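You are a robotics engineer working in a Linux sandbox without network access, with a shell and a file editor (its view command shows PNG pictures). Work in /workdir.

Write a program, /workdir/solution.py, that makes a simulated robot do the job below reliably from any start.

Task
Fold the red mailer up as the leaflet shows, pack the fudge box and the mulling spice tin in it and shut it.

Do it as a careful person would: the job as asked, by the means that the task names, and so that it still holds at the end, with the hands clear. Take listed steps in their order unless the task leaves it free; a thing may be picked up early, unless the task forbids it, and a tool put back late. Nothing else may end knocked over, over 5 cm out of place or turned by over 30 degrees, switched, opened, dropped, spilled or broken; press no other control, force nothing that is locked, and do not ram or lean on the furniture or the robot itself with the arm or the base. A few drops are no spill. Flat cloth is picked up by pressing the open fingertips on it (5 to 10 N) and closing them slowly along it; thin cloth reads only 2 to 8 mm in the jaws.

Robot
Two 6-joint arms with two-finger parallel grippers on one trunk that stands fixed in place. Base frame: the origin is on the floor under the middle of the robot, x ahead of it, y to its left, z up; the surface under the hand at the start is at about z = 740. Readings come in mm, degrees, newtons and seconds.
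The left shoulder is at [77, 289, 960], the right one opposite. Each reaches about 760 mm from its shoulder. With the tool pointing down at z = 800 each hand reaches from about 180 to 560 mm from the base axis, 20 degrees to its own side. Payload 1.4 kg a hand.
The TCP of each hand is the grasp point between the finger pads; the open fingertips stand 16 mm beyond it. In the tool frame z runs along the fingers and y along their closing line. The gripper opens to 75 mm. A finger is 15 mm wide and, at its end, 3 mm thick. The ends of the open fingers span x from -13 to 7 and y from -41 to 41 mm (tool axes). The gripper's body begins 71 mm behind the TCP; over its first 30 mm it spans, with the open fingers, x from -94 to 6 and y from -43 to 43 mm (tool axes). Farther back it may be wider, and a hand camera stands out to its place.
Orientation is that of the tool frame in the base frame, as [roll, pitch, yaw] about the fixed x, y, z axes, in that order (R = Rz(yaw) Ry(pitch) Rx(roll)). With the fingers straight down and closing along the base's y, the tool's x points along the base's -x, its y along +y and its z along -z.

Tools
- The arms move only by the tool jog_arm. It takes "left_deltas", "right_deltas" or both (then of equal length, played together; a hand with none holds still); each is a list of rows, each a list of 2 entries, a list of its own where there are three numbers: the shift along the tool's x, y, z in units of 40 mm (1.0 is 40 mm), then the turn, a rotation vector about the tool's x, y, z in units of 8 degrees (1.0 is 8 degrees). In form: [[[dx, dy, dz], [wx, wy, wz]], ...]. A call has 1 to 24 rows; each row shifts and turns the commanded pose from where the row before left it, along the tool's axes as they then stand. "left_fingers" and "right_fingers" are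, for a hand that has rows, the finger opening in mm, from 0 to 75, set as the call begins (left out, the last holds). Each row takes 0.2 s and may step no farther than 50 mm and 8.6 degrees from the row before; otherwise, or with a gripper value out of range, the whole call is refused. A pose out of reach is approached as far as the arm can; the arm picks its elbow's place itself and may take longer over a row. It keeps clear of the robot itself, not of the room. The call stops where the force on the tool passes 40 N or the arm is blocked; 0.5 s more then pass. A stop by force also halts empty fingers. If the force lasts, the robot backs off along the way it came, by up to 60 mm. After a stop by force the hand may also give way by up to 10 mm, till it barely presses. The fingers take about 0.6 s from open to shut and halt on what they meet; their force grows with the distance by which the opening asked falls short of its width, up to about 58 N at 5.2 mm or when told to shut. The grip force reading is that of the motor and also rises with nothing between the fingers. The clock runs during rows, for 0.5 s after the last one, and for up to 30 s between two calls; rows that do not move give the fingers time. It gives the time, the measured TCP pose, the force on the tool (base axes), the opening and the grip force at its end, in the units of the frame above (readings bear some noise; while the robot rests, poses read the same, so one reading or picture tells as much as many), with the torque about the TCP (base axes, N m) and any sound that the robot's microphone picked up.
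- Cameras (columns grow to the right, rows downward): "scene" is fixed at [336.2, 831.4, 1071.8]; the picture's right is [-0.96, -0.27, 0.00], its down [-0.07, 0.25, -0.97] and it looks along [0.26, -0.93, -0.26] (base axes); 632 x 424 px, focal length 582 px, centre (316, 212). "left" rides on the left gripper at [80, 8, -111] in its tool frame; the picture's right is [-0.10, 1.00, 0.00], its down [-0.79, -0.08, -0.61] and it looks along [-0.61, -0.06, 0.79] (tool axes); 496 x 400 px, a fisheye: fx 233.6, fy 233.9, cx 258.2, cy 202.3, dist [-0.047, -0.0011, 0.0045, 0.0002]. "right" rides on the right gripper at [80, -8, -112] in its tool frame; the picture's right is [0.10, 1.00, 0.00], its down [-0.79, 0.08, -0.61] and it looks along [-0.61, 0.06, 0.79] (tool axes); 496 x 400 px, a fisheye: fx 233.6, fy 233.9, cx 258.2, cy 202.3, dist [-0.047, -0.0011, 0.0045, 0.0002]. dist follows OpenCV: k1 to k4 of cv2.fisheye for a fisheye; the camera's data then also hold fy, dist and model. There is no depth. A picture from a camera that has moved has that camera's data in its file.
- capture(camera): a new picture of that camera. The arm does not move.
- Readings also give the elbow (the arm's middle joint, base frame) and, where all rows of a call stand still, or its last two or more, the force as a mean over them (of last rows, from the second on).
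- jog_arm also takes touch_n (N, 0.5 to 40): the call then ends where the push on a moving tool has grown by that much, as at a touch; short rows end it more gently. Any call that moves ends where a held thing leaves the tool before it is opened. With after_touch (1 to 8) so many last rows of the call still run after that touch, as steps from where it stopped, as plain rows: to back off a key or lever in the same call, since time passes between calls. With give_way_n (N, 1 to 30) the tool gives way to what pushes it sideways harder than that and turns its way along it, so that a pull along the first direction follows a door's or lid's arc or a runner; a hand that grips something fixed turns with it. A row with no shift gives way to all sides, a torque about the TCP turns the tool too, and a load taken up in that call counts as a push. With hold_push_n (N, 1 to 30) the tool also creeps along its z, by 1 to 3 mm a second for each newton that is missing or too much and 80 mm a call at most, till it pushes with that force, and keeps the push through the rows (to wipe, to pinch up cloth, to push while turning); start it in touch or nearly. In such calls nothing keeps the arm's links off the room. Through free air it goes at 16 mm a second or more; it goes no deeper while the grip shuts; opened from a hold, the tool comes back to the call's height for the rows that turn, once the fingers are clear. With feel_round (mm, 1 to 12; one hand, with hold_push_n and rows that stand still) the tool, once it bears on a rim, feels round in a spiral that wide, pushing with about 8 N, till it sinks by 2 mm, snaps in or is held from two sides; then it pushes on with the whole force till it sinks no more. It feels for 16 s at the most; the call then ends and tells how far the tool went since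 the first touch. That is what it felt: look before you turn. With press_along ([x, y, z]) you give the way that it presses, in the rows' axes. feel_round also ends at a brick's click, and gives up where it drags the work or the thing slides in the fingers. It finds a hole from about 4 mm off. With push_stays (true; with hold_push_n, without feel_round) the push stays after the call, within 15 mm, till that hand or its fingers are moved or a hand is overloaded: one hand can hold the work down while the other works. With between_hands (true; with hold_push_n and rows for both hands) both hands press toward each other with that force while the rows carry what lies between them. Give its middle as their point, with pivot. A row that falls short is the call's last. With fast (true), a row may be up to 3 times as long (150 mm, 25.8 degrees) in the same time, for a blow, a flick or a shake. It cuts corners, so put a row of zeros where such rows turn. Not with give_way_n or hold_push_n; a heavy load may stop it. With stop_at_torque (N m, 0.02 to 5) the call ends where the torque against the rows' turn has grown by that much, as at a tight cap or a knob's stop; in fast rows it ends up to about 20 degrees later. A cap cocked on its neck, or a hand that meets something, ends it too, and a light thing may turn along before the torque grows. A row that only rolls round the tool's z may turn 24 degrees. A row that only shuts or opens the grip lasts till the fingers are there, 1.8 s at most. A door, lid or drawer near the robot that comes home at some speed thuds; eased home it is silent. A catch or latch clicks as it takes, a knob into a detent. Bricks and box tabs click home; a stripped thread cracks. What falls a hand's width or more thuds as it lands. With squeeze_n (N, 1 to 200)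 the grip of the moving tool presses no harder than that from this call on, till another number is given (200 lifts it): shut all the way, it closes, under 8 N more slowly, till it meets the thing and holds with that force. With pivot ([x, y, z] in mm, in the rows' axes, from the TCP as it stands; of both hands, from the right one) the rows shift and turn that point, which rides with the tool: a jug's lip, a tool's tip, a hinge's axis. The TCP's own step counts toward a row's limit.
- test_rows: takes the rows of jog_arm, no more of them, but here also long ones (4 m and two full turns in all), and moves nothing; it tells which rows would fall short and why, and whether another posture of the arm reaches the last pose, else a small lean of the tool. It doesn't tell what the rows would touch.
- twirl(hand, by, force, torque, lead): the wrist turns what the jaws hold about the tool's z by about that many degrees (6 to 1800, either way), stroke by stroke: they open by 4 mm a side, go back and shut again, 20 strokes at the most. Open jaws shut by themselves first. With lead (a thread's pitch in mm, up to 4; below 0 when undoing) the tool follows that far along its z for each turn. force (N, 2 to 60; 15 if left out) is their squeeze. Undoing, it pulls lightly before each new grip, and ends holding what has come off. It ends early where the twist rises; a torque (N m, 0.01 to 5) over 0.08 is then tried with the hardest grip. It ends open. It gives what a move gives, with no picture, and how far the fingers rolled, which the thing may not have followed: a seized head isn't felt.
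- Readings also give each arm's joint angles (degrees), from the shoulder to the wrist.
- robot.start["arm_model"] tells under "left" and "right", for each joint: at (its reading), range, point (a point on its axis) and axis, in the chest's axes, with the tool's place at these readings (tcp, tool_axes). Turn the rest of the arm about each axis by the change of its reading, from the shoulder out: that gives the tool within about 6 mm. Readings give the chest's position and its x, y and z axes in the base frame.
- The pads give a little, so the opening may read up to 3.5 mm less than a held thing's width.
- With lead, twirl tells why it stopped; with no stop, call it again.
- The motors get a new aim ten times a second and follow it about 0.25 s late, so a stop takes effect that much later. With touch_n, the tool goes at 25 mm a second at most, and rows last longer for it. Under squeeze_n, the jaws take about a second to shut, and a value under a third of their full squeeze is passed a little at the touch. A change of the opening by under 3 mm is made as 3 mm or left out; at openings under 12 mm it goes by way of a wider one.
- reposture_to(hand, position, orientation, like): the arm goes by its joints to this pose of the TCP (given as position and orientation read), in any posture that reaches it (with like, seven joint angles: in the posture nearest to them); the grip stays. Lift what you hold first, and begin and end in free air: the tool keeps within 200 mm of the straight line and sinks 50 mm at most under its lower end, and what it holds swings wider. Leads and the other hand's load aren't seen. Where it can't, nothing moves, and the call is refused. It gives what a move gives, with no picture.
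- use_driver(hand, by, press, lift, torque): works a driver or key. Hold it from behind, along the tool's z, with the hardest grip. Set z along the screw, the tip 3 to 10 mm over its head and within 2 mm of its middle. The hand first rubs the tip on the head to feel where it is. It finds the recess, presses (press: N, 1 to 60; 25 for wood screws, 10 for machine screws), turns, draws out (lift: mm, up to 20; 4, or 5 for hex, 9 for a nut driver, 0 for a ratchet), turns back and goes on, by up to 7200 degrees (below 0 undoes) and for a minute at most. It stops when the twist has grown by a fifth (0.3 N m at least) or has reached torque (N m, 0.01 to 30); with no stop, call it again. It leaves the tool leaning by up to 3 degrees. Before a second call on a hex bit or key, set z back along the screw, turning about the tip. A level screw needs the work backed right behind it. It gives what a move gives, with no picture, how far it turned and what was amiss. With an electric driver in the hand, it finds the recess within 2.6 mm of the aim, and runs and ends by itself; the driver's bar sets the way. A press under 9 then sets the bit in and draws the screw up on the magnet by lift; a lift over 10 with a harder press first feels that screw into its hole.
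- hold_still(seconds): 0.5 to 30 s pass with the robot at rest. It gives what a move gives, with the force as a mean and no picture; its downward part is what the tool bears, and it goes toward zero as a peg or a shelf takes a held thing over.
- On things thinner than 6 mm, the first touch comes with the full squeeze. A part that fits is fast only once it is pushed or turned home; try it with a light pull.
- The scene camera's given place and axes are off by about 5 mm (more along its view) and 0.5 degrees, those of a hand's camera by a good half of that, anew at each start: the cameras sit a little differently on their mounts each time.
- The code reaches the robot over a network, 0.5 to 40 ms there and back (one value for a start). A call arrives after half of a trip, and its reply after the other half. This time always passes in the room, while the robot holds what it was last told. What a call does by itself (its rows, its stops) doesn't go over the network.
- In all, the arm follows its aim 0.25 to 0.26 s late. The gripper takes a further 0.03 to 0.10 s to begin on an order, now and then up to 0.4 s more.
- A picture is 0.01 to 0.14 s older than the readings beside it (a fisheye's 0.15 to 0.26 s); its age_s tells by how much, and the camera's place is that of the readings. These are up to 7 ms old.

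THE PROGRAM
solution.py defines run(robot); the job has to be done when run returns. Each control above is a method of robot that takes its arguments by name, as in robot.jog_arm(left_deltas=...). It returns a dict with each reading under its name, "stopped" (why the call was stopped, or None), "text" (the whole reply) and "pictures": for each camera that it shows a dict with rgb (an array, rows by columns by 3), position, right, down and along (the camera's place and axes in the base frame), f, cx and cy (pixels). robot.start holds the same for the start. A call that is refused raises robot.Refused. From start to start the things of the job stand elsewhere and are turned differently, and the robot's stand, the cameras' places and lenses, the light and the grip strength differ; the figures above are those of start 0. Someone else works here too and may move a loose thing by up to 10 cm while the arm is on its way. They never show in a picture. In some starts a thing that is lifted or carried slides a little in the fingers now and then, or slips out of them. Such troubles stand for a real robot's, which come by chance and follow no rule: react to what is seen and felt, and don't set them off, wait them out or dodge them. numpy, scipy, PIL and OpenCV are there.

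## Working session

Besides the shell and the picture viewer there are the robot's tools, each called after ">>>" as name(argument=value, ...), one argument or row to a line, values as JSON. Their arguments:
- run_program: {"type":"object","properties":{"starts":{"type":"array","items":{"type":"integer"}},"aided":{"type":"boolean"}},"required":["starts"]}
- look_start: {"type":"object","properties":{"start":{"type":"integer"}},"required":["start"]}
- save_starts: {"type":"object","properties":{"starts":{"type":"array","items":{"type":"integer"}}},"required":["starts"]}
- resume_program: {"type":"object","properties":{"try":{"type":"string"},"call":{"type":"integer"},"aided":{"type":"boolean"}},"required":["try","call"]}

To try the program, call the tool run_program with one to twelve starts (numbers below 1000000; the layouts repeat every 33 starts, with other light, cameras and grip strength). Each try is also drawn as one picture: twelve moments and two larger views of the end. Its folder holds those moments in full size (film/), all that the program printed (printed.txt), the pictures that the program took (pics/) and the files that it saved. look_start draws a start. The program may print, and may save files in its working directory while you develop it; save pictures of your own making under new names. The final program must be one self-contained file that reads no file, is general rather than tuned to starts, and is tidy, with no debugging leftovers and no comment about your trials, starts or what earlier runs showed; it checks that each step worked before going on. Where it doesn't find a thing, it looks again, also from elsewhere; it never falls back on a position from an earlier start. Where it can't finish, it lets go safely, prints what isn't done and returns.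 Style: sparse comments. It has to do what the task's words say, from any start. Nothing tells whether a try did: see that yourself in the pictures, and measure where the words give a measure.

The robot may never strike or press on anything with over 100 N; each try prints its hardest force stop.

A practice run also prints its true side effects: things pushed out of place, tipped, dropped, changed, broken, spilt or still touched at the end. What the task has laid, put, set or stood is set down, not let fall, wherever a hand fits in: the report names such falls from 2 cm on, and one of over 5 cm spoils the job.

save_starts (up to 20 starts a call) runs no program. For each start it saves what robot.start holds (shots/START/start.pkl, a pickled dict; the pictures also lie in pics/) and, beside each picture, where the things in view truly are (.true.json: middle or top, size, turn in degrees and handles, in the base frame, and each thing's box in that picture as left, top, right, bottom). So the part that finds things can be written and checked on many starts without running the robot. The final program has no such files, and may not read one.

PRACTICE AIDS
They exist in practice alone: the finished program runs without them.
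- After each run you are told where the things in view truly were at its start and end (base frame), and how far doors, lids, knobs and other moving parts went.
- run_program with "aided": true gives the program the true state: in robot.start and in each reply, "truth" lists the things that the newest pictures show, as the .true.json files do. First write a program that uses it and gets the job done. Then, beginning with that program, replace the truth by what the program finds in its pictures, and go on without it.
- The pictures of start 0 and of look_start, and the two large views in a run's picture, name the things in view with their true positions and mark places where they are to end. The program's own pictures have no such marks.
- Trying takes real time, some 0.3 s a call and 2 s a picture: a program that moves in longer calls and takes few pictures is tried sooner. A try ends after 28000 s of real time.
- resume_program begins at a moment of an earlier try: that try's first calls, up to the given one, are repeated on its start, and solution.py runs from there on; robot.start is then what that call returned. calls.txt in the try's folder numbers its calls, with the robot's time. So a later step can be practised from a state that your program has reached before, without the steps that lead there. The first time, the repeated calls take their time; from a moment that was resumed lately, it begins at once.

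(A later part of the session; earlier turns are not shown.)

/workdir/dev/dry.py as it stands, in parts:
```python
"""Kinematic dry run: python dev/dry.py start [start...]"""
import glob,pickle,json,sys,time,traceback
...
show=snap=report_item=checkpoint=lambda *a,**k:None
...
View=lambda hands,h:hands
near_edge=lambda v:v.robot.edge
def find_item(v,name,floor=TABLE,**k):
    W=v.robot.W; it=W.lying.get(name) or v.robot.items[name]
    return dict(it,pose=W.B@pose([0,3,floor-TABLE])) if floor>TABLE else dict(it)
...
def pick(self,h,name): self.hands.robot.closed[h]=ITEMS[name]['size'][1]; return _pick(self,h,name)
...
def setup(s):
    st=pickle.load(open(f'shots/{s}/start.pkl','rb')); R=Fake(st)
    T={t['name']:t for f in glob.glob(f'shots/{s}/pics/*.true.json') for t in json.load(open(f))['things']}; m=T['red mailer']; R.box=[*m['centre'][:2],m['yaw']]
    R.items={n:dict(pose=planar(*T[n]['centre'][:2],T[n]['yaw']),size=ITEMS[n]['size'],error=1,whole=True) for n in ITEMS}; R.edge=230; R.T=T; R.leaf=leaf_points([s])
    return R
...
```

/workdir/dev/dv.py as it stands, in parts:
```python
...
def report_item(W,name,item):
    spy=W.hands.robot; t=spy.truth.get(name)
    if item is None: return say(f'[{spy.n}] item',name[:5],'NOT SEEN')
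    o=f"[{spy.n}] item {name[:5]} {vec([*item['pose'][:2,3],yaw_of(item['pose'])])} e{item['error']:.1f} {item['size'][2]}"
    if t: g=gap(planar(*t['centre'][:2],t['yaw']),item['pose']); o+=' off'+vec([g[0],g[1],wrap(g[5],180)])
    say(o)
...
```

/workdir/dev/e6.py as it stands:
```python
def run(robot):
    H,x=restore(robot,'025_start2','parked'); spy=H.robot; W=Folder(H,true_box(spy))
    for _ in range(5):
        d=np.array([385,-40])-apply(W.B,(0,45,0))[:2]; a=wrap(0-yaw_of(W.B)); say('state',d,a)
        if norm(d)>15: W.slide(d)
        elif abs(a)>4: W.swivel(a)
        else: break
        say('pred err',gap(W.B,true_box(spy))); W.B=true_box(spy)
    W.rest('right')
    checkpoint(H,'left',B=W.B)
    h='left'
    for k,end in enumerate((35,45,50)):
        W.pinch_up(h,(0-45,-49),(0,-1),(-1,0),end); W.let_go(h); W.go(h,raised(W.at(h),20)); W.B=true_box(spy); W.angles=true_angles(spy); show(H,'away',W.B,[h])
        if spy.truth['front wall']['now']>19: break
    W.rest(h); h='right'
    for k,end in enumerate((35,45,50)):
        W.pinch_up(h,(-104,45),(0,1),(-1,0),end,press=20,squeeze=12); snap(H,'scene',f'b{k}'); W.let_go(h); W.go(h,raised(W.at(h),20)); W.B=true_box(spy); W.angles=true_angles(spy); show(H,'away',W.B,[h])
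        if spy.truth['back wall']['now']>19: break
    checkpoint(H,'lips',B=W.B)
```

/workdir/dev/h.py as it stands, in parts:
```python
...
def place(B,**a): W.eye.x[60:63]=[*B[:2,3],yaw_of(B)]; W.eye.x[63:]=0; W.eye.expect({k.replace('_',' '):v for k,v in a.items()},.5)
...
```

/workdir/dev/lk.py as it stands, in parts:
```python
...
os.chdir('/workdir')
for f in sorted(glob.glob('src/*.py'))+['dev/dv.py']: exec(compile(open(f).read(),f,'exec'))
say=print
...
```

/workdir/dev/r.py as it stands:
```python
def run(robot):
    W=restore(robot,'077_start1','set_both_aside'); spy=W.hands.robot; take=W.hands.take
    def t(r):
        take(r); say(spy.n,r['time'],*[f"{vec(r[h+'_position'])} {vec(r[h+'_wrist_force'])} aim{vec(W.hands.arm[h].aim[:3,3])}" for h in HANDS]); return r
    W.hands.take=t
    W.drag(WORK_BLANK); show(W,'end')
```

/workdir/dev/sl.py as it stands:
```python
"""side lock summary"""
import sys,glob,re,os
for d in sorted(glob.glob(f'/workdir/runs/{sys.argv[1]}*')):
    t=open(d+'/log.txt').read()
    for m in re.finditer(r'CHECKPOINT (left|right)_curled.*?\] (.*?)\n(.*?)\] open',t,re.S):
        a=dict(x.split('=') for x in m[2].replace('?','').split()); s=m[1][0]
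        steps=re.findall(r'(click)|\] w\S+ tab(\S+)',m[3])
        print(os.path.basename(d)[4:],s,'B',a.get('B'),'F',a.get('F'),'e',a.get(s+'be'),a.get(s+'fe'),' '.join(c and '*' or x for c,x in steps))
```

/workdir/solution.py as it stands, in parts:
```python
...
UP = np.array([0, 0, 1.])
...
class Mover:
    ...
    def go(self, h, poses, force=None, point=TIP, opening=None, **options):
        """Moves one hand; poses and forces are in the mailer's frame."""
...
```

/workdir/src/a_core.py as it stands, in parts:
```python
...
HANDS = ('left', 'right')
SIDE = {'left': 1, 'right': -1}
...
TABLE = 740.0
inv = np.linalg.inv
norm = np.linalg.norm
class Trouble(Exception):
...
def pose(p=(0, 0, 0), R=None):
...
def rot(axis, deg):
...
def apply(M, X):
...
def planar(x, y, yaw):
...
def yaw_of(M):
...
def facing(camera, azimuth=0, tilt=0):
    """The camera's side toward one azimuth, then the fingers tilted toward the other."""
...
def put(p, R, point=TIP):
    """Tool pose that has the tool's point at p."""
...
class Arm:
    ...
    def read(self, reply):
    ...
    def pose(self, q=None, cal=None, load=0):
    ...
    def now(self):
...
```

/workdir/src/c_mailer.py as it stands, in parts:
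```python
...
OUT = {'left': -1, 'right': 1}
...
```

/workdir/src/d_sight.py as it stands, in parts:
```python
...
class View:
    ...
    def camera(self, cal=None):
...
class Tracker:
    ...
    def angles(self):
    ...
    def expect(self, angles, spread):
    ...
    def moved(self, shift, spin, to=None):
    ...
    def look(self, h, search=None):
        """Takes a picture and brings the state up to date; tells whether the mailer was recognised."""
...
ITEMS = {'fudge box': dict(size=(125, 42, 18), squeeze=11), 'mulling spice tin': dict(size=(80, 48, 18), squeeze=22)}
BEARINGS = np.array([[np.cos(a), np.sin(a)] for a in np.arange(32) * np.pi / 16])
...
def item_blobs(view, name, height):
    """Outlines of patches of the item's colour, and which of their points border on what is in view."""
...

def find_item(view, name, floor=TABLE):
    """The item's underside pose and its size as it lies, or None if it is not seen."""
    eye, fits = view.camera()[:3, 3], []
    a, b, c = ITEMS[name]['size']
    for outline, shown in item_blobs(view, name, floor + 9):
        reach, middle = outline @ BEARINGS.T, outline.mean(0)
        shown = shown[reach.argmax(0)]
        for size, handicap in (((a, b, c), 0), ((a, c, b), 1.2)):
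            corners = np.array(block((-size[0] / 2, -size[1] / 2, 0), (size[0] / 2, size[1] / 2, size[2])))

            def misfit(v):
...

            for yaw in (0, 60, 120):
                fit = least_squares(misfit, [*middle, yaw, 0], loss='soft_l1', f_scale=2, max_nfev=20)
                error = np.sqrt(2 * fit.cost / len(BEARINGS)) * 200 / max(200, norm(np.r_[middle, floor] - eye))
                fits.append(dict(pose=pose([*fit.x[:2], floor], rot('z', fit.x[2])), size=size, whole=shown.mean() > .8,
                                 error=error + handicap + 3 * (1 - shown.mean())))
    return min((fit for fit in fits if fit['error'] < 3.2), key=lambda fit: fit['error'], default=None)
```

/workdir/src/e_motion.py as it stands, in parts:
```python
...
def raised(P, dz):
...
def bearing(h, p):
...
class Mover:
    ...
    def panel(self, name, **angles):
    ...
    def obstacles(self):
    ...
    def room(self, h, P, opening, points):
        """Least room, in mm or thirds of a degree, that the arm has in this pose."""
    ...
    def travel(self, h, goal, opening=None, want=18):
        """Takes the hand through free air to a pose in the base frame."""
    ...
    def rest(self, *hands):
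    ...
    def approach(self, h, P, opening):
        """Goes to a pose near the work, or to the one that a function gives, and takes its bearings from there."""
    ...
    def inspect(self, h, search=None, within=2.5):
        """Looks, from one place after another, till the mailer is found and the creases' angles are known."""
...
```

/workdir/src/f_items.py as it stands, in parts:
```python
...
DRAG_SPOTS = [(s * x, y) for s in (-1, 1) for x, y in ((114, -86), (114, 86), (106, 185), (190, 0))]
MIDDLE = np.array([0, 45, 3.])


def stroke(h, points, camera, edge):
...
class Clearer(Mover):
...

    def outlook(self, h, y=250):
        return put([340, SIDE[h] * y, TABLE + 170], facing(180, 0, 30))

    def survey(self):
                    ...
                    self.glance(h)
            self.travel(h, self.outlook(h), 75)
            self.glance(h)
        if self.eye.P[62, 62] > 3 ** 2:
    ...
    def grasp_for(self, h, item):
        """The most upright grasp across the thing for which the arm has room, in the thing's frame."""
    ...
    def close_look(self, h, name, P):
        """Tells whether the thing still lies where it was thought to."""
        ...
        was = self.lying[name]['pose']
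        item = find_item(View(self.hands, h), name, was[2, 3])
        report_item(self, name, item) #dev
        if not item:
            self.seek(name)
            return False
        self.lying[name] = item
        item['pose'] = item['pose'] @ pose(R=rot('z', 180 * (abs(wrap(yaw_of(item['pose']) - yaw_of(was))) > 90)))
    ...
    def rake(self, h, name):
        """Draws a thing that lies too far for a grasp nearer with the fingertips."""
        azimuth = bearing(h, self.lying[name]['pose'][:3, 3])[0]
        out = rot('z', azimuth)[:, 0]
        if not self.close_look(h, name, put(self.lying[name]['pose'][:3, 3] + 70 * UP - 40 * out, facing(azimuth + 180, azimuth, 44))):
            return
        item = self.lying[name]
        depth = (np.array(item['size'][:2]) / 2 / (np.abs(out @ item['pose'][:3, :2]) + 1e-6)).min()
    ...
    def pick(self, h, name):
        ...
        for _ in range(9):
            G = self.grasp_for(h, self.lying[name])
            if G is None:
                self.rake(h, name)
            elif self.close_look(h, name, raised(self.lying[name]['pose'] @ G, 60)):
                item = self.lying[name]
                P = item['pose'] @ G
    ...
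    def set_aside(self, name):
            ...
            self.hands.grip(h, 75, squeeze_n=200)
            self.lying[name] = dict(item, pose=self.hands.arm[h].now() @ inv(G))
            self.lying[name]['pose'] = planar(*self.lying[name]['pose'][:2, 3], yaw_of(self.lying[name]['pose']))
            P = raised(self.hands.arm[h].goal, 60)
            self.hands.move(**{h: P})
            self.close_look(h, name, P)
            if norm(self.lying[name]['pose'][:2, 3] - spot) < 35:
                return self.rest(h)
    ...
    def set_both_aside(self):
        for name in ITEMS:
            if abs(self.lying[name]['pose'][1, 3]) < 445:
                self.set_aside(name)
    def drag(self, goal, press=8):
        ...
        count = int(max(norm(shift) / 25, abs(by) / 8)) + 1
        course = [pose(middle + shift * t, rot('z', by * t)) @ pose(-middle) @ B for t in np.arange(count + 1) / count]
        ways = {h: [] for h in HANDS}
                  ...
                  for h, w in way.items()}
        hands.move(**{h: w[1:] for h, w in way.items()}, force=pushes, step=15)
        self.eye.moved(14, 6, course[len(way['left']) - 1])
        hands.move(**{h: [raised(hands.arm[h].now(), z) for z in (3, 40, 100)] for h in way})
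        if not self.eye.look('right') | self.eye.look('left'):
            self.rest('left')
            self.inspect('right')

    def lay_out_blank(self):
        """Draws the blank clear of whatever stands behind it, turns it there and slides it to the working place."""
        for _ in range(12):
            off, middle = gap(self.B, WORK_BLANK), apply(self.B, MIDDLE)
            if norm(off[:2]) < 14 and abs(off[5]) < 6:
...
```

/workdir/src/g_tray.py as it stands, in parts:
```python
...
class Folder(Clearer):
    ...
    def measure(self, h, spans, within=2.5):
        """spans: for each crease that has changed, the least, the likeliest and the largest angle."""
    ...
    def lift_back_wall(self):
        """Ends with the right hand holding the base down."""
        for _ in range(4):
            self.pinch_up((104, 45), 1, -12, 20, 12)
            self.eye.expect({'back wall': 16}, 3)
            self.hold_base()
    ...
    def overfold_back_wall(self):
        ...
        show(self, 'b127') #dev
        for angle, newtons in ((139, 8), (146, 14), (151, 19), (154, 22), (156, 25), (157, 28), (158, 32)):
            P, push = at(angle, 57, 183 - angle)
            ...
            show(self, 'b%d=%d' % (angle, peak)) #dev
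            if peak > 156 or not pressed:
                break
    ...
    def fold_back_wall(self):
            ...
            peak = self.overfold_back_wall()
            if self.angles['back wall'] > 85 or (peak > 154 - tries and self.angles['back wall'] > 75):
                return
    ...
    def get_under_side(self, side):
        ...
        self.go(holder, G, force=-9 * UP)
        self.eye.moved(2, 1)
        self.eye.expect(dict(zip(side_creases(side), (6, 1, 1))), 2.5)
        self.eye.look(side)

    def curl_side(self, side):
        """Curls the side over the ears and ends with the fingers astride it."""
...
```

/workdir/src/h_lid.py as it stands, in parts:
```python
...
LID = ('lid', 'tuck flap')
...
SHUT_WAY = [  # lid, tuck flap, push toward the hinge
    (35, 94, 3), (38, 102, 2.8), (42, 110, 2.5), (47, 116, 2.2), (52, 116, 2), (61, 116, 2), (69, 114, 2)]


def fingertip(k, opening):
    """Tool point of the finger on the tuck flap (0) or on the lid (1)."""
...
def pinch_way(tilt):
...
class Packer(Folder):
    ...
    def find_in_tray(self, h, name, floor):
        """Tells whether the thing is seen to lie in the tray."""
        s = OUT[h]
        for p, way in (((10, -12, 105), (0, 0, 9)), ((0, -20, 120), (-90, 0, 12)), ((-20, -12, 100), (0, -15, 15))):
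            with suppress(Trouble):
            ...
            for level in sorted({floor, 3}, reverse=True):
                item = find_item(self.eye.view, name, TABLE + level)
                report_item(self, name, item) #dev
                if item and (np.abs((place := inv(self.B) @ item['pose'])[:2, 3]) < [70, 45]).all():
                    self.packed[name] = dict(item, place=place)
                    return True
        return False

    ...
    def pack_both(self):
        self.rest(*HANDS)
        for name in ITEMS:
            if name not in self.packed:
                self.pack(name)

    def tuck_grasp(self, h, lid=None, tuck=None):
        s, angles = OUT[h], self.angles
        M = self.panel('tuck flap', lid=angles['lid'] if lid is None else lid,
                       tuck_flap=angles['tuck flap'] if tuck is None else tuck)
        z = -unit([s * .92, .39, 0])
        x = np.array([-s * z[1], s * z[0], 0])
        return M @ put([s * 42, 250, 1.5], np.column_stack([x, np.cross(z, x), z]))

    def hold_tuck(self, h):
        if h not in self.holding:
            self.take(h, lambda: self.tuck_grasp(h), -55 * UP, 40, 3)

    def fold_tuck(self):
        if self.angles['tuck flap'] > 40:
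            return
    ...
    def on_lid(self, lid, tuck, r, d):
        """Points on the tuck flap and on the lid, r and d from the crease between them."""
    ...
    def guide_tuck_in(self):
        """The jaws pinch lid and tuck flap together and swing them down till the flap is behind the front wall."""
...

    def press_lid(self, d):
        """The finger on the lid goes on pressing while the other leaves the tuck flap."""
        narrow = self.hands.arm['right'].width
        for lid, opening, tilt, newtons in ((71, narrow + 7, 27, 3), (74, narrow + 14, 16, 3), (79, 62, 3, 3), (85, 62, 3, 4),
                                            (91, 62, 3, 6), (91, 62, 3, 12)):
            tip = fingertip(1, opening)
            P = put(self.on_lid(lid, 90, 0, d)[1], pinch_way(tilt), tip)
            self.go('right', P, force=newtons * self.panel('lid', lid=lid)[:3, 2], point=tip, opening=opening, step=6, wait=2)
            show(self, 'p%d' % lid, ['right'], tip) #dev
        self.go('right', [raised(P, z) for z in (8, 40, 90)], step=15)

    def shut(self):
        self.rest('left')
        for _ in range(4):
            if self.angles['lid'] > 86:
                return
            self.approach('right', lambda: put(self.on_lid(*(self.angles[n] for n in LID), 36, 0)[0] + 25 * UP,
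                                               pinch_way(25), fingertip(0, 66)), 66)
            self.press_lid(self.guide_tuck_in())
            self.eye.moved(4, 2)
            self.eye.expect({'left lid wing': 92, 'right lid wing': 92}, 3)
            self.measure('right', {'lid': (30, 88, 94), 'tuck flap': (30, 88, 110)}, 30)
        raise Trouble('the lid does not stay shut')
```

```bash
cd /workdir; python - <<'E'
def sub(f,a,b):
    s=open(f).read(); assert s.count(a)==1,(f,a,s.count(a)); open(f,'w').write(s.replace(a,b))
f='src/d_sight.py'
sub(f,'''def find_item(view, name, floor=TABLE):
    """The item's underside pose and its size as it lies, or None if it is not seen."""
    eye, fits = view.camera()[:3, 3], []
    a, b, c = ITEMS[name]['size']
    for outline, shown in item_blobs(view, name, floor + 9):
        reach, middle = outline @ BEARINGS.T, outline.mean(0)
        shown = shown[reach.argmax(0)]
''','''def find_item(view, name, plausible, floor=TABLE):
    """The item's underside pose and its size as it lies, or None if it is not seen at a plausible place."""
    eye, fits = view.camera()[:3, 3], []
    a, b, c = ITEMS[name]['size']
    for outline, shown in item_blobs(view, name, floor + 9):
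        reach, middle = outline @ BEARINGS.T, np.r_[outline.mean(0), floor]
        shown, far = shown[reach.argmax(0)], norm(middle - eye)
        if far > 720 or not plausible(middle):
            continue
''')
sub(f,'''                fit = least_squares(misfit, [*middle, yaw, 0], loss='soft_l1', f_scale=2, max_nfev=20)
                error = np.sqrt(2 * fit.cost / len(BEARINGS)) * 200 / max(200, norm(np.r_[middle, floor] - eye))
                fits.append(dict(pose=pose([*fit.x[:2], floor], rot('z', fit.x[2])), size=size, whole=shown.mean() > .8,
                                 error=error + handicap + 3 * (1 - shown.mean())))
    return min((fit for fit in fits if fit['error'] < 3.2), key=lambda fit: fit['error'], default=None)
''','''                fit = least_squares(misfit, [*middle[:2], yaw, 0], loss='soft_l1', f_scale=2, max_nfev=20)
                error = np.sqrt(2 * fit.cost / len(BEARINGS)) * 200 / max(200, far) + handicap + 3 * (1 - shown.mean())
                if error < 3.4:
                    fits.append(dict(pose=pose([*fit.x[:2], floor], rot('z', fit.x[2])), size=size, doubt=error + far / 250))
    return min(fits, key=lambda fit: fit['doubt'], default=None)
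''')
f='src/f_items.py'
sub(f,'''        for name in ITEMS:
            item = find_item(view, name)
            if item and item['error'] < self.lying.get(name, {'error': 9})['error'] + .3:
                self.lying[name] = item
        return found
''','''        for name in ITEMS:
            self.spot(view, name)

    def spot(self, view, name):
        """Keeps the best sighting of a thing on the table; tells whether that is a sure one."""
        def plausible(p):
            x, y, _ = apply(inv(self.B), p)
            return self.eye.table_edge - 40 < p[0] < 715 and (abs(x) > 100 or abs(y) > 65 or self.angles['back wall'] < 45)

        item, doubt = find_item(view, name, plausible), self.lying.get(name, {'doubt': 9})['doubt']
        if item and item['doubt'] < doubt + .2:
            self.lying[name], doubt = item, item['doubt']
        return doubt < 3.2
''')
sub(f,'''        for name in ITEMS:
            if name not in self.lying:
                self.seek(name)
        self.hand_for = dict(zip(sorted(ITEMS, key=lambda name: -self.lying[name]['pose'][1, 3]), HANDS))

    def seek(self, name):
        """Looks for a thing from one place after another."""
        self.lying.pop(name, None)
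        hands = sorted(HANDS, key=lambda h: h != self.hand_for.get(name))
        for (x, y, tilt), h in product(((340, 250, 30), (300, 420, 5), (300, 150, 5), (400, 420, 35), (400, 130, 35)), hands):
            P = put([x, SIDE[h] * y, TABLE + 170], facing(180, 0, tilt))
            if self.room(h, P, 75, self.obstacles()) > 24:
                self.travel(h, P, 75)
                if item := find_item(View(self.hands, h), name):
                    self.lying[name] = item
                    return
        raise Trouble('the %s is not found' % name)
''','''        self.hand_for = dict(zip(sorted(ITEMS, key=lambda name: -self.place_of(name)[1, 3]), HANDS))

    def place_of(self, name):
        """Where a thing lies; if that is not known, it is looked for from one place after another."""
        if name not in self.lying:
            hands = sorted(HANDS, key=lambda h: h != self.hand_for.get(name))
            for h, (x, y, tilt) in product(hands, OUTLOOKS):
                with suppress(Trouble):
                    self.look_out(h, x, y, tilt)
                    if self.spot(View(self.hands, h), name):
                        break
            self.rest(*HANDS)
        if name not in self.lying:
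            raise Trouble('the %s is not found' % name)
        return self.lying[name]['pose']
''')
sub(f,'''    def outlook(self, h, y=250):
        return put([340, SIDE[h] * y, TABLE + 170], facing(180, 0, 30))
''','''    def look_out(self, h, x, y, tilt):
        P = put([x, SIDE[h] * y, TABLE + 170], facing(180, 0, tilt))
        if self.room(h, P, 75, self.obstacles()) > 20:
            self.travel(h, P, 75)
''')
sub(f,"            self.travel(h, self.outlook(h), 75)\n","            self.look_out(h, *OUTLOOKS[0])\n")
sub(f,"MIDDLE = np.array([0, 45, 3.])\n","MIDDLE = np.array([0, 45, 3.])\nOUTLOOKS = [(340, 250, 30), (300, 420, 5), (460, 400, 30), (300, 150, 5), (440, 180, 35)]  # x, y, tilt\n")
sub(f,'''        item = find_item(View(self.hands, h), name, was[2, 3])
        report_item(self, name, item) #dev
        if not item:
            self.seek(name)
            return False
''','''        item = find_item(View(self.hands, h), name, lambda p: norm(p - was[:3, 3]) < 170)
        report_item(self, name, item) #dev
        if not item:
            del self.lying[name]
            return False
''')
sub(f,'''        azimuth = bearing(h, self.lying[name]['pose'][:3, 3])[0]
        out = rot('z', azimuth)[:, 0]
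        if not self.close_look(h, name, put(self.lying[name]['pose'][:3, 3] + 70 * UP - 40 * out, facing(azimuth + 180, azimuth, 44))):
            return
''','''        p = self.place_of(name)[:3, 3]
        azimuth, far = bearing(h, p)
        out = rot('z', azimuth)[:, 0]
        if not self.close_look(h, name, put(p + 70 * UP - max(40, far - 580) * out, facing(azimuth + 180, azimuth, 44))):
            return
''')
sub(f,'''            G = self.grasp_for(h, self.lying[name])
            if G is None:
                self.rake(h, name)
            elif self.close_look(h, name, raised(self.lying[name]['pose'] @ G, 60)):
''','''            place = self.place_of(name)
            G = self.grasp_for(h, self.lying[name])
            if G is None:
                self.rake(h, name)
            elif self.close_look(h, name, raised(place @ G, 60)):
''')
sub(f,'''            self.lying[name] = dict(item, pose=self.hands.arm[h].now() @ inv(G))
            self.lying[name]['pose'] = planar(*self.lying[name]['pose'][:2, 3], yaw_of(self.lying[name]['pose']))
''','''            place = self.hands.arm[h].now() @ inv(G)
            self.lying[name] = dict(item, pose=planar(*place[:2, 3], yaw_of(place)))
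''')
sub(f,"            if norm(self.lying[name]['pose'][:2, 3] - spot) < 35:","            if norm(self.place_of(name)[:2, 3] - spot) < 35:")
sub(f,"            if abs(self.lying[name]['pose'][1, 3]) < 445:","            if abs(self.place_of(name)[1, 3]) < 445:")
sub(f,"for t in np.arange(count + 1) / count]","for t in np.arange(count + 1)[:9] / count]")
sub(f,"force=pushes, step=15)","force=pushes, step=22)")
sub(f,'''        if not self.eye.look('right') | self.eye.look('left'):
            self.rest('left')
            self.inspect('right')
''','''        if not self.eye.look('right') | self.eye.look('left'):
            self.eye.moved(80, 180)
            self.rest(*HANDS)
            if not self.eye.look('right') | self.eye.look('left'):
                self.inspect('right')
''')
sub(f,"        for _ in range(12):\n            off, middle","        for _ in range(16):\n            off, middle")
f='src/h_lid.py'
sub(f,'''                item = find_item(self.eye.view, name, TABLE + level)
                report_item(self, name, item) #dev
                if item and (np.abs((place := inv(self.B) @ item['pose'])[:2, 3]) < [70, 45]).all():
                    self.packed[name] = dict(item, place=place)
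                    return True
''','''                item = find_item(self.eye.view, name, inside, TABLE + level)
                report_item(self, name, item) #dev
                if item and item['doubt'] < 3.6:
                    self.packed[name] = dict(item, place=inv(self.B) @ item['pose'])
                    return True
''')
sub(f,'''        s = OUT[h]
        for p, way in (((10''','''        s, inside = OUT[h], lambda p: (np.abs(apply(inv(self.B), p)[:2]) < [70, 45]).all()
        for p, way in (((10''')
sub(f,'''        for _ in range(4):
            G, item = self.pick(h, name)
            width =''','''        for _ in range(5):
            if name not in self.lying and self.find_in_tray(h, name, floor):
                return self.rest(h)
            G, item = self.pick(h, name)
            width =''')
sub(f,'''            self.eye.moved(2, 1)
            if self.find_in_tray(h, name, floor):
                return self.rest(h)
            self.seek(name)
''','''            self.eye.moved(2, 1)
''')
sub(f,'''    def press_lid(self, d):
        """The finger on the lid goes on pressing while the other leaves the tuck flap."""
        narrow = self.hands.arm['right'].width
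        for lid, opening, tilt, newtons in ((71, narrow + 7, 27, 3), (74, narrow + 14, 16, 3), (79, 62, 3, 3), (85, 62, 3, 4),
                                            (91, 62, 3, 6), (91, 62, 3, 12)):
            tip = fingertip(1, opening)
            P = put(self.on_lid(lid, 90, 0, d)[1], pinch_way(tilt), tip)
            self.go('right', P, force=newtons * self.panel('lid', lid=lid)[:3, 2], point=tip, opening=opening, step=6, wait=2)
            show(self, 'p%d' % lid, ['right'], tip) #dev
        self.go('right', [raised(P, z) for z in (8, 40, 90)], step=15)

    def shut(self):
        self.rest('left')
        for _ in range(4):
            if self.angles['lid'] > 86:
                return
            self.approach('right', lambda: put(self.on_lid(*(self.angles[n] for n in LID), 36, 0)[0] + 25 * UP,
                                               pinch_way(25), fingertip(0, 66)), 66)
            self.press_lid(self.guide_tuck_in())
            self.eye.moved(4, 2)
            self.eye.expect({'left lid wing': 92, 'right lid wing': 92}, 3)
            self.measure('right', {'lid': (30, 88, 94), 'tuck flap': (30, 88, 110)}, 30)
        raise Trouble('the lid does not stay shut')
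''','''    def pressing(self, lid, d, opening=62, tilt=3):
        return put(self.on_lid(lid, 90, 0, d)[1], pinch_way(tilt), fingertip(1, opening))

    def press_lid(self, d, keys):
        """One finger presses the lid down, d behind its front edge; then its angle is measured."""
        for lid, opening, tilt, newtons in keys:
            P, tip = self.pressing(lid, d, opening, tilt), fingertip(1, opening)
            self.go('right', P, force=newtons * self.panel('lid', lid=lid)[:3, 2], point=tip, opening=opening, step=6, wait=2)
            show(self, 'p%d' % lid, ['right'], tip) #dev
        self.go('right', [raised(P, z) for z in (8, 40, 100)], step=15)
        self.eye.moved(4, 2)
        self.eye.expect({'left lid wing': 93, 'right lid wing': 93}, 3)
        self.measure('right', {'lid': (30, 88, 94), 'tuck flap': (30, 88, 110)}, 30)
        if self.angles['lid'] > 68:
            self.eye.expect({'tuck flap': 90}, 2)
            self.eye.moved(2, 1)
            self.measure('right', {'lid': (66, 88, 95)}, 1)

    def shut(self):
        self.rest('left')
        for _ in range(4):
            lid = self.angles['lid']
            if lid > 87.5:
                return
            if lid > 68:
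                self.approach('right', raised(self.pressing(lid, 30), 30), 62)
                self.press_lid(30, [key for key in PRESS_WAY if key[0] > lid - 4])
            else:
                self.approach('right', lambda: put(self.on_lid(*(self.angles[n] for n in LID), 36, 0)[0] + 25 * UP,
                                                   pinch_way(25), fingertip(0, 66)), 66)
                d, narrow = self.guide_tuck_in(), self.hands.arm['right'].width
                self.press_lid(d, [(71, narrow + 7, 27, 3), (74, narrow + 14, 16, 3), *PRESS_WAY])
        if self.angles['lid'] < 85:
            raise Trouble('the lid does not stay shut')
''')
sub(f,"(61, 116, 2), (69, 114, 2)]\n","(61, 116, 2), (69, 114, 2)]\nPRESS_WAY = [(79, 62, 3, 3), (85, 62, 3, 4), (91, 62, 3, 6), (91, 62, 3, 12)]  # lid, opening, the hand's tilt, push\n")
f='src/g_tray.py'
sub(f,"(156, 25), (157, 28), (158, 32)):","(157, 25), (159, 28), (160, 31)):")
sub(f,"if peak > 156 or not pressed:","if peak > 159 or not pressed:")
sub(f,"if self.angles['back wall'] > 85 or (peak > 154 - tries and self.angles['back wall'] > 75):","if self.angles['back wall'] > 84 - 2 * tries - 3 * (peak > 159):")
f='dev/dv.py'
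sub(f,"e{item['error']:.1f}","e{item['doubt']:.1f}")
f='dev/dry.py'
sub(f,"def find_item(v,name,floor=TABLE,**k):","def find_item(v,name,plausible,floor=TABLE,**k):")
sub(f,"error=1,whole=True","doubt=2")
E
python dev/dry.py 2 2>&1 | cut -c1-300 | tail -12;  python dev/dry.py $(seq 0 32) -1 2>&1 | grep -v "^    drag" | cut -c1-200 | paste - - | cut -c1-220 | head -60
```

```text
fold_back_wall t=185 n=101 pics=31 cpu=16 {'joint ': (11, 'overfold_back_wall:122'), 'stand ': (10, 'lift_back_wall:102')}
fold_front_wall t=205 n=115 pics=34 cpu=20 {}
fold_right_ears t=258 n=138 pics=40 cpu=26 {'arms overfold_ear:259': (3, 'overfold_ear:259'), 'arms overfold_ear:265': (3, 'overfold_ear:265')}
fold_left_ears t=295 n=154 pics=45 cpu=30 {'leaf overfold_ear:259': (22, 'overfold_ear:259'), 'arms overfold_ear:259': (3, 'overfold_ear:259'), 'arms overfold_ear:265': (3, 'overfold_ear:265')}
fold_left_side t=343 n=185 pics=49 cpu=36 {}
fold_right_side t=398 n=220 pics=53 cpu=43 {}
pack_both t=450 n=242 pics=55 cpu=48 {}
fold_tuck t=475 n=252 pics=57 cpu=50 {'joint ': (10, 'fold_tuck:96')}
    travel left lack 4 ends 12 23
fold_wings t=563 n=303 pics=62 cpu=64 {'joint ': (7, 'overfold_wing:118')}
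    travel right lack 1 ends 28 5
shut t=601 n=326 pics=70 cpu=70 {}
start 0 [ 498.   41. -127.]	t=110 n=53 pics=22 cpu=4 {'joint ': (8, 'close_look:118')}
start 1 [428.  37. -15.]	t=74 n=33 pics=11 cpu=2 {}
start 2 [394.  55. -88.]	t=103 n=52 pics=21 cpu=4 {'joint ': (9, 'survey:74'), 'arms ': (11, 'drag:247')}
start 3 [446.  32. -70.]	t=92 n=45 pics=17 cpu=3 {'joint ': (9, 'survey:74'), 'card-leaf ': (19, 'survey:74')}
start 4 [490.  75.  66.]	t=93 n=45 pics=17 cpu=3 {'joint ': (5, 'survey:74')}
start 5 [ 306.  -35. -109.]	t=93 n=46 pics=17 cpu=3 {'joint ': (11, 'close_look:118'), 'arms ': (11, 'drag:247')}
start 6 [288.  59. -86.]	t=93 n=45 pics=17 cpu=3 {'arms ': (11, 'drag:247')}
start 7 [ 457.  -36. -147.]	t=126 n=60 pics=24 cpu=4 {'arms ': (11, 'drag:247'), 'card-leaf ': (24, 'survey:74')}
start 8 [389.  14. -95.]	t=109 n=53 pics=22 cpu=4 {'arms ': (11, 'drag:247')}
start 9 [363. -49. -92.]	t=113 n=53 pics=22 cpu=4 {'arms ': (11, 'drag:247')}
start 10 [248. -20. -66.]	t=79 n=39 pics=14 cpu=3 {}
start 11 [434. -18.  97.]	t=108 n=48 pics=19 cpu=3 {'joint ': (9, 'close_look:118')}
start 12 [ 420.   40. -130.]	t=110 n=53 pics=22 cpu=4 {'card-leaf ': (3, 'drag:245')}
start 13 [406.  78. -74.]	t=94 n=45 pics=17 cpu=3 {'card-leaf ': (22, 'drag:245')}
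start 14 [438. -72. -73.]	t=106 n=47 pics=18 cpu=3 {'card-leaf ': (5, 'survey:74')}
start 15 [435. -56. -91.]	t=110 n=53 pics=21 cpu=4 {'joint ': (9, 'survey:74'), 'arms ': (11, 'drag:247')}
start 16 [288.  16. -71.]	t=81 n=39 pics=14 cpu=3 {'joint ': (11, 'survey:74')}
start 17 [406. -27. -52.]	t=103 n=47 pics=19 cpu=3 {'joint ': (9, 'survey:74'), 'arms ': (11, 'drag:247')}
start 18 [416.  15. 114.]	t=103 n=47 pics=19 cpu=3 {'joint ': (8, 'close_look:118')}
start 19 [333.  66. -84.]	t=101 n=47 pics=19 cpu=3 {'stand ': (5, 'pick:174'), 'arms ': (11, 'drag:247')}
start 20 [ 409.   15. -121.]	t=121 n=57 pics=22 cpu=4 {'joint ': (8, 'close_look:118'), 'arms ': (11, 'drag:247')}
start 21 [ 329.   63. -110.]	t=111 n=47 pics=19 cpu=3 {'joint ': (10, 'survey:74'), 'arms ': (11, 'drag:247')}
start 22 [ 369.    4. -116.]	t=109 n=53 pics=22 cpu=3 {'joint ': (10, 'survey:74'), 'arms ': (11, 'drag:247')}
start 23 [452.  82.  20.]	t=78 n=38 pics=13 cpu=2 {'card-leaf ': (23, 'drag:245')}
start 24 [ 369.   59. -117.]	t=122 n=57 pics=22 cpu=4 {'joint ': (9, 'survey:74'), 'arms ': (11, 'drag:247')}
start 25 [ 390.  -30. -142.]	t=111 n=53 pics=22 cpu=4 {'joint ': (10, 'survey:74')}
start 26 [417. -93. -55.]	t=103 n=47 pics=18 cpu=3 {'joint ': (6, 'survey:74'), 'arms ': (11, 'drag:247')}
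start 27 [ 426. -223.  -36.]	t=81 n=36 pics=17 cpu=2 {'arms ': (11, 'drag:247')}
start 28 [ 391.  -90. -112.]	t=117 n=53 pics=21 cpu=4 {'arms ': (11, 'drag:247')}
start 29 [555.  67.  75.]	t=110 n=50 pics=17 cpu=3 {'joint ': (8, 'close_look:118')}
start 30 [ 363. -114.   26.]	t=52 n=24 pics=11 cpu=2 {}
start 31 [451.  15.  84.]	t=104 n=47 pics=19 cpu=3 {}
start 32 [ 363. -140.  -94.]	t=109 n=53 pics=21 cpu=3 {'joint ': (8, 'survey:81'), 'arms ': (11, 'drag:247')}
```

```bash
cd /workdir
echo "def run(robot): go_on(robot)" > dev/r.py; dev/mk.sh dev/r.py; python -c "import ast;ast.parse(open('solution.py').read())"; git -C /workdir status 2>/dev/null | head -2; mkdir -p bak; tar czf bak/src_081.tgz src dev/*.py
```

```text
(no output)
```

>>> run_program(
  starts=[3,5,30,34,4,6,10,19,25,27,29,12],
  aided=true,
)

```text
start 3: the program ran to its end; ended at 874 s after 511 calls; force stops 0; side effects: none; picture: runs/081_start3/film.png
truly, at the start (base frame, mm): red mailer middle [446.0, 32.0, 741.0], turned -70.0 degrees; fudge box middle [530.0, 288.0, 749.0], turned 11.0 degrees; red mailer inside top [450.0, 33.0, 743.0], turned -70.0 degrees; mulling spice tin middle [420.0, -378.0, 749.0], turned 51.0 degrees; red mailer right front ear middle [405.0, -106.0, 741.0], turned to -0.0 degrees (shut 90.0, open 0.0); red mailer front wall middle [364.0, 1.0, 741.0], turned to 0.0 degrees (shut 90.0, open 0.0); red mailer right outer wall middle [489.0, -85.0, 741.0], turned to -0.0 degrees (shut 90.0, open 0.0); red mailer right wall top middle [502.0, -118.0, 741.0], turned to 0.0 degrees (shut 90.0, open 0.0); red mailer right inner wall middle [514.0, -150.0, 741.0], turned to 0.0 degrees (shut 90.0, open 0.0); red mailer left inner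 wall middle [378.0, 214.0, 741.0], turned to 0.0 degrees (shut 90.0, open 0.0); red mailer left front ear middle [324.0, 110.0, 741.0], turned to -0.0 degrees (shut 90.0, open 0.0); red mailer left wall top middle [390.0, 182.0, 741.0], turned to 0.0 degrees (shut 90.0, open 0.0); red mailer right back ear middle [567.0, -45.0, 741.0], turned to 0.0 degrees (shut 90.0, open 0.0); red mailer back wall middle [528.0, 63.0, 741.0], turned to -0.0 degrees (shut 90.0, open 0.0); red mailer left outer wall middle [402.0, 149.0, 741.0], turned to -0.0 degrees (shut 90.0, open 0.0); red mailer left back ear middle [487.0, 170.0, 741.0], turned to 0.0 degrees (shut 90.0, open 0.0)
truly, at the end (base frame, mm): red mailer middle [396.0, 0.0, 741.0], turned -91.0 degrees; fudge box middle [399.0, -10.0, 752.0], turned -91.0 degrees; red mailer inside top [400.0, 0.0, 743.0], turned -91.0 degrees; mulling spice tin middle [397.0, -10.0, 770.0], turned 89.0 degrees; red mailer right wall top middle [393.0, -90.0, 805.0], turned to 89.7 degrees (shut 90.0, open 0.0); red mailer left wall top middle [398.0, 91.0, 804.0], turned to 91.0 degrees (shut 90.0, open 0.0); red mailer right outer wall middle [393.0, -93.0, 773.0], turned to 89.6 degrees (shut 90.0, open 0.0); red mailer right inner wall middle [394.0, -86.0, 774.0], turned to 89.6 degrees (shut 90.0, open 0.0); red mailer left outer wall middle [398.0, 94.0, 773.0], turned to 89.6 degrees (shut 90.0, open 0.0); red mailer left inner wall middle [398.0, 87.0, 773.0], turned to 88.3 degrees (shut 90.0, open 0.0); red mailer left lid wing middle [399.0, 81.0, 779.0], turned to 94.2 degrees (shut 90.0, open 0.0); red mailer lid middle [396.0, 0.0, 802.0], turned to 91.5 degrees (shut 90.0, open 0.0); red mailer front wall middle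 [339.0, 2.0, 773.0], turned to 89.4 degrees (shut 90.0, open 0.0); red mailer tuck flap middle [342.0, 2.0, 772.0], turned to 88.1 degrees (shut 90.0, open 0.0); red mailer back wall middle [452.0, -1.0, 773.0], turned to 90.9 degrees (shut 90.0, open 0.0)
truly, parts that move: red mailer right front ear turns from 90 (shut) to 0 (open) degrees: -0 at the start, -10.7 to 172 on the way, 89.5 at the end; red mailer front wall turns from 90 (shut) to 0 (open) degrees: 0 at the start, 0 to 142.6 on the way, 89.4 at the end; red mailer right outer wall turns from 90 (shut) to 0 (open) degrees: -0 at the start, -0 to 90.4 on the way, 89.6 at the end; red mailer right wall top turns from 90 (shut) to 0 (open) degrees: 0 at the start, 0 to 99.3 on the way, 89.7 at the end; red mailer right inner wall turns from 90 (shut) to 0 (open) degrees: 0 at the start, 0 to 100.1 on the way, 89.6 at the end; red mailer left inner wall turns from 90 (shut) to 0 (open) degrees: 0 at the start, -0.1 to 101.1 on the way, 88.3 at the end; red mailer left front ear turns from 90 (shut) to 0 (open) degrees: -0 at the start, -10.7 to 172 on the way, 89.5 at the end; red mailer left wall top turns from 90 (shut) to 0 (open) degrees: 0 at the start, -0.1 to 98 on the way, 91 at the end
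DONE

start 5: the program ran to its end; ended at 1609 s after 1055 calls; force stops 0; side effects: fudge box was let fall 3 cm into its place; picture: runs/081_start5/film.png
truly, at the start (base frame, mm): red mailer middle [306.0, -35.0, 741.0], turned -109.0 degrees; fudge box middle [405.0, 353.0, 749.0], turned -28.0 degrees; red mailer inside top [309.0, -37.0, 743.0], turned -109.0 degrees; mulling spice tin middle [578.0, -286.0, 749.0], turned 71.0 degrees; red mailer left inner wall middle [369.0, 148.0, 741.0], turned to 0.0 degrees (shut 90.0, open 0.0); red mailer left wall top middle [357.0, 116.0, 741.0], turned to 0.0 degrees (shut 90.0, open 0.0); red mailer left outer wall middle [346.0, 83.0, 741.0], turned to -0.0 degrees (shut 90.0, open 0.0); red mailer left front ear middle [261.0, 101.0, 741.0], turned to -0.0 degrees (shut 90.0, open 0.0); red mailer left back ear middle [425.0, 45.0, 741.0], turned to 0.0 degrees (shut 90.0, open 0.0); red mailer front wall middle [223.0, -7.0, 741.0], turned to 0.0 degrees (shut 90.0, open 0.0); red mailer left lid wing middle [505.0, 7.0, 741.0], turned to 0.0 degrees (shut 90.0, open 0.0); red mailer back wall middle [389.0, -64.0, 741.0], turned to -0.0 degrees (shut 90.0, open 0.0); red mailer lid middle [471.0, -92.0, 741.0], turned to -0.0 degrees (shut 90.0, open 0.0); red mailer right inner wall middle [242.0, -219.0, 741.0], turned to 0.0 degrees (shut 90.0, open 0.0); red mailer right front ear middle [186.0, -116.0, 741.0], turned to -0.0 degrees (shut 90.0, open 0.0); red mailer right outer wall middle [265.0, -154.0, 741.0], turned to -0.0 degrees (shut 90.0, open 0.0)
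truly, at the end (base frame, mm): red mailer middle [402.0, -4.0, 741.0], turned -90.0 degrees; fudge box middle [402.0, 59.0, 794.0], turned -90.0 degrees; red mailer inside top [406.0, -4.0, 743.0], turned -90.0 degrees; mulling spice tin middle [398.0, -483.0, 749.0], turned 180.0 degrees; red mailer right wall top middle [402.0, -94.0, 804.0], turned to 90.9 degrees (shut 90.0, open 0.0); red mailer left wall top middle [402.0, 86.0, 804.0], turned to 91.5 degrees (shut 90.0, open 0.0); red mailer right lid wing middle [473.0, -109.0, 858.0], turned to 0.2 degrees (shut 90.0, open 0.0); red mailer left lid wing middle [474.0, 101.0, 858.0], turned to -0.1 degrees (shut 90.0, open 0.0); red mailer left front ear middle [371.0, 86.0, 771.0], turned to 89.5 degrees (shut 90.0, open 0.0); red mailer right outer wall middle [402.0, -97.0, 773.0], turned to 89.6 degrees (shut 90.0, open 0.0); red mailer left outer wall middle [402.0, 90.0, 773.0], turned to 89.6 degrees (shut 90.0, open 0.0); red mailer right inner wall middle [402.0, -90.0, 773.0], turned to 88.5 degrees (shut 90.0, open 0.0); red mailer left inner wall middle [402.0, 83.0, 773.0], turned to 87.9 degrees (shut 90.0, open 0.0); red mailer front wall middle [346.0, -4.0, 773.0], turned to 90.6 degrees (shut 90.0, open 0.0); red mailer lid middle [473.0, -4.0, 858.0], turned to -13.9 degrees (shut 90.0, open 0.0); red mailer tuck flap middle [494.0, -4.0, 938.0], turned to 0.4 degrees (shut 90.0, open 0.0)
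truly, parts that move: red mailer left inner wall turns from 90 (shut) to 0 (open) degrees: 0 at the start, 0 to 109.5 on the way, 87.9 at the end; red mailer left wall top turns from 90 (shut) to 0 (open) degrees: 0 at the start, 0 to 99.5 on the way, 91.5 at the end; red mailer left outer wall turns from 90 (shut) to 0 (open) degrees: -0 at the start, -0 to 90.4 on the way, 89.6 at the end; red mailer left front ear turns from 90 (shut) to 0 (open) degrees: -0 at the start, -10.1 to 172 on the way, 89.5 at the end; red mailer left back ear turns from 90 (shut) to 0 (open) degrees: 0 at the start, -78.9 to 162.6 on the way, 89.5 at the end; red mailer front wall turns from 90 (shut) to 0 (open) degrees: 0 at the start, 0 to 142.6 on the way, 90.6 at the end; red mailer left lid wing turns from 90 (shut) to 0 (open) degrees: 0 at the start, -0.1 to 0 on the way, -0.1 at the end; red mailer back wall turns from 90 (shut) to 0 (open) degrees: -0 at the start, -0 to 161.8 on the way, 89.2 at the end
GAVE UP pack the two things the fudge box cannot be picked up

start 30: the program ran to its end; ended at 747 s after 429 calls; force stops 0; side effects: none; picture: runs/081_start30/film.png
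truly, at the start (base frame, mm): red mailer middle [363.0, -114.0, 741.0], turned 26.0 degrees; fudge box middle [442.0, 259.0, 749.0], turned 31.0 degrees; red mailer inside top [361.0, -111.0, 743.0], turned 26.0 degrees; mulling spice tin middle [499.0, -446.0, 749.0], turned -73.0 degrees; red mailer lid middle [286.0, 42.0, 741.0], turned to -0.0 degrees (shut 90.0, open 0.0); red mailer right lid wing middle [381.0, 89.0, 741.0], turned to 0.0 degrees (shut 90.0, open 0.0); red mailer tuck flap middle [250.0, 117.0, 741.0], turned to -0.0 degrees (shut 90.0, open 0.0); red mailer back wall middle [324.0, -35.0, 741.0], turned to -0.0 degrees (shut 90.0, open 0.0); red mailer right back ear middle [428.0, 14.0, 741.0], turned to 0.0 degrees (shut 90.0, open 0.0); red mailer left lid wing middle [191.0, -4.0, 741.0], turned to 0.0 degrees (shut 90.0, open 0.0); red mailer left back ear middle [221.0, -87.0, 741.0], turned to 0.0 degrees (shut 90.0, open 0.0); red mailer right outer wall middle [475.0, -60.0, 741.0], turned to -0.0 degrees (shut 90.0, open 0.0); red mailer right wall top middle [506.0, -44.0, 741.0], turned to 0.0 degrees (shut 90.0, open 0.0); red mailer right inner wall middle [537.0, -29.0, 741.0], turned to 0.0 degrees (shut 90.0, open 0.0); red mailer left outer wall middle [250.0, -169.0, 741.0], turned to -0.0 degrees (shut 90.0, open 0.0); red mailer front wall middle [401.0, -193.0, 741.0], turned to 0.0 degrees (shut 90.0, open 0.0)
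truly, at the end (base frame, mm): red mailer middle [399.0, 3.0, 741.0], turned -91.0 degrees; fudge box middle [402.0, -3.0, 752.0], turned -90.0 degrees; red mailer inside top [403.0, 3.0, 743.0], turned -91.0 degrees; mulling spice tin middle [402.0, -3.0, 770.0], turned 90.0 degrees; red mailer right wall top middle [399.0, -87.0, 804.0], turned to 90.7 degrees (shut 90.0, open 0.0); red mailer left wall top middle [400.0, 93.0, 805.0], turned to 89.5 degrees (shut 90.0, open 0.0); red mailer right outer wall middle [399.0, -90.0, 773.0], turned to 89.6 degrees (shut 90.0, open 0.0); red mailer right inner wall middle [399.0, -83.0, 773.0], turned to 88.7 degrees (shut 90.0, open 0.0); red mailer left outer wall middle [400.0, 97.0, 773.0], turned to 89.6 degrees (shut 90.0, open 0.0); red mailer left inner wall middle [400.0, 90.0, 774.0], turned to 89.8 degrees (shut 90.0, open 0.0); red mailer left lid wing middle [401.0, 83.0, 779.0], turned to 95.0 degrees (shut 90.0, open 0.0); red mailer front wall middle [343.0, 4.0, 773.0], turned to 89.4 degrees (shut 90.0, open 0.0); red mailer lid middle [400.0, 3.0, 802.0], turned to 91.5 degrees (shut 90.0, open 0.0); red mailer tuck flap middle [346.0, 4.0, 772.0], turned to 88.1 degrees (shut 90.0, open 0.0); red mailer back wall middle [455.0, 3.0, 773.0], turned to 90.9 degrees (shut 90.0, open 0.0)
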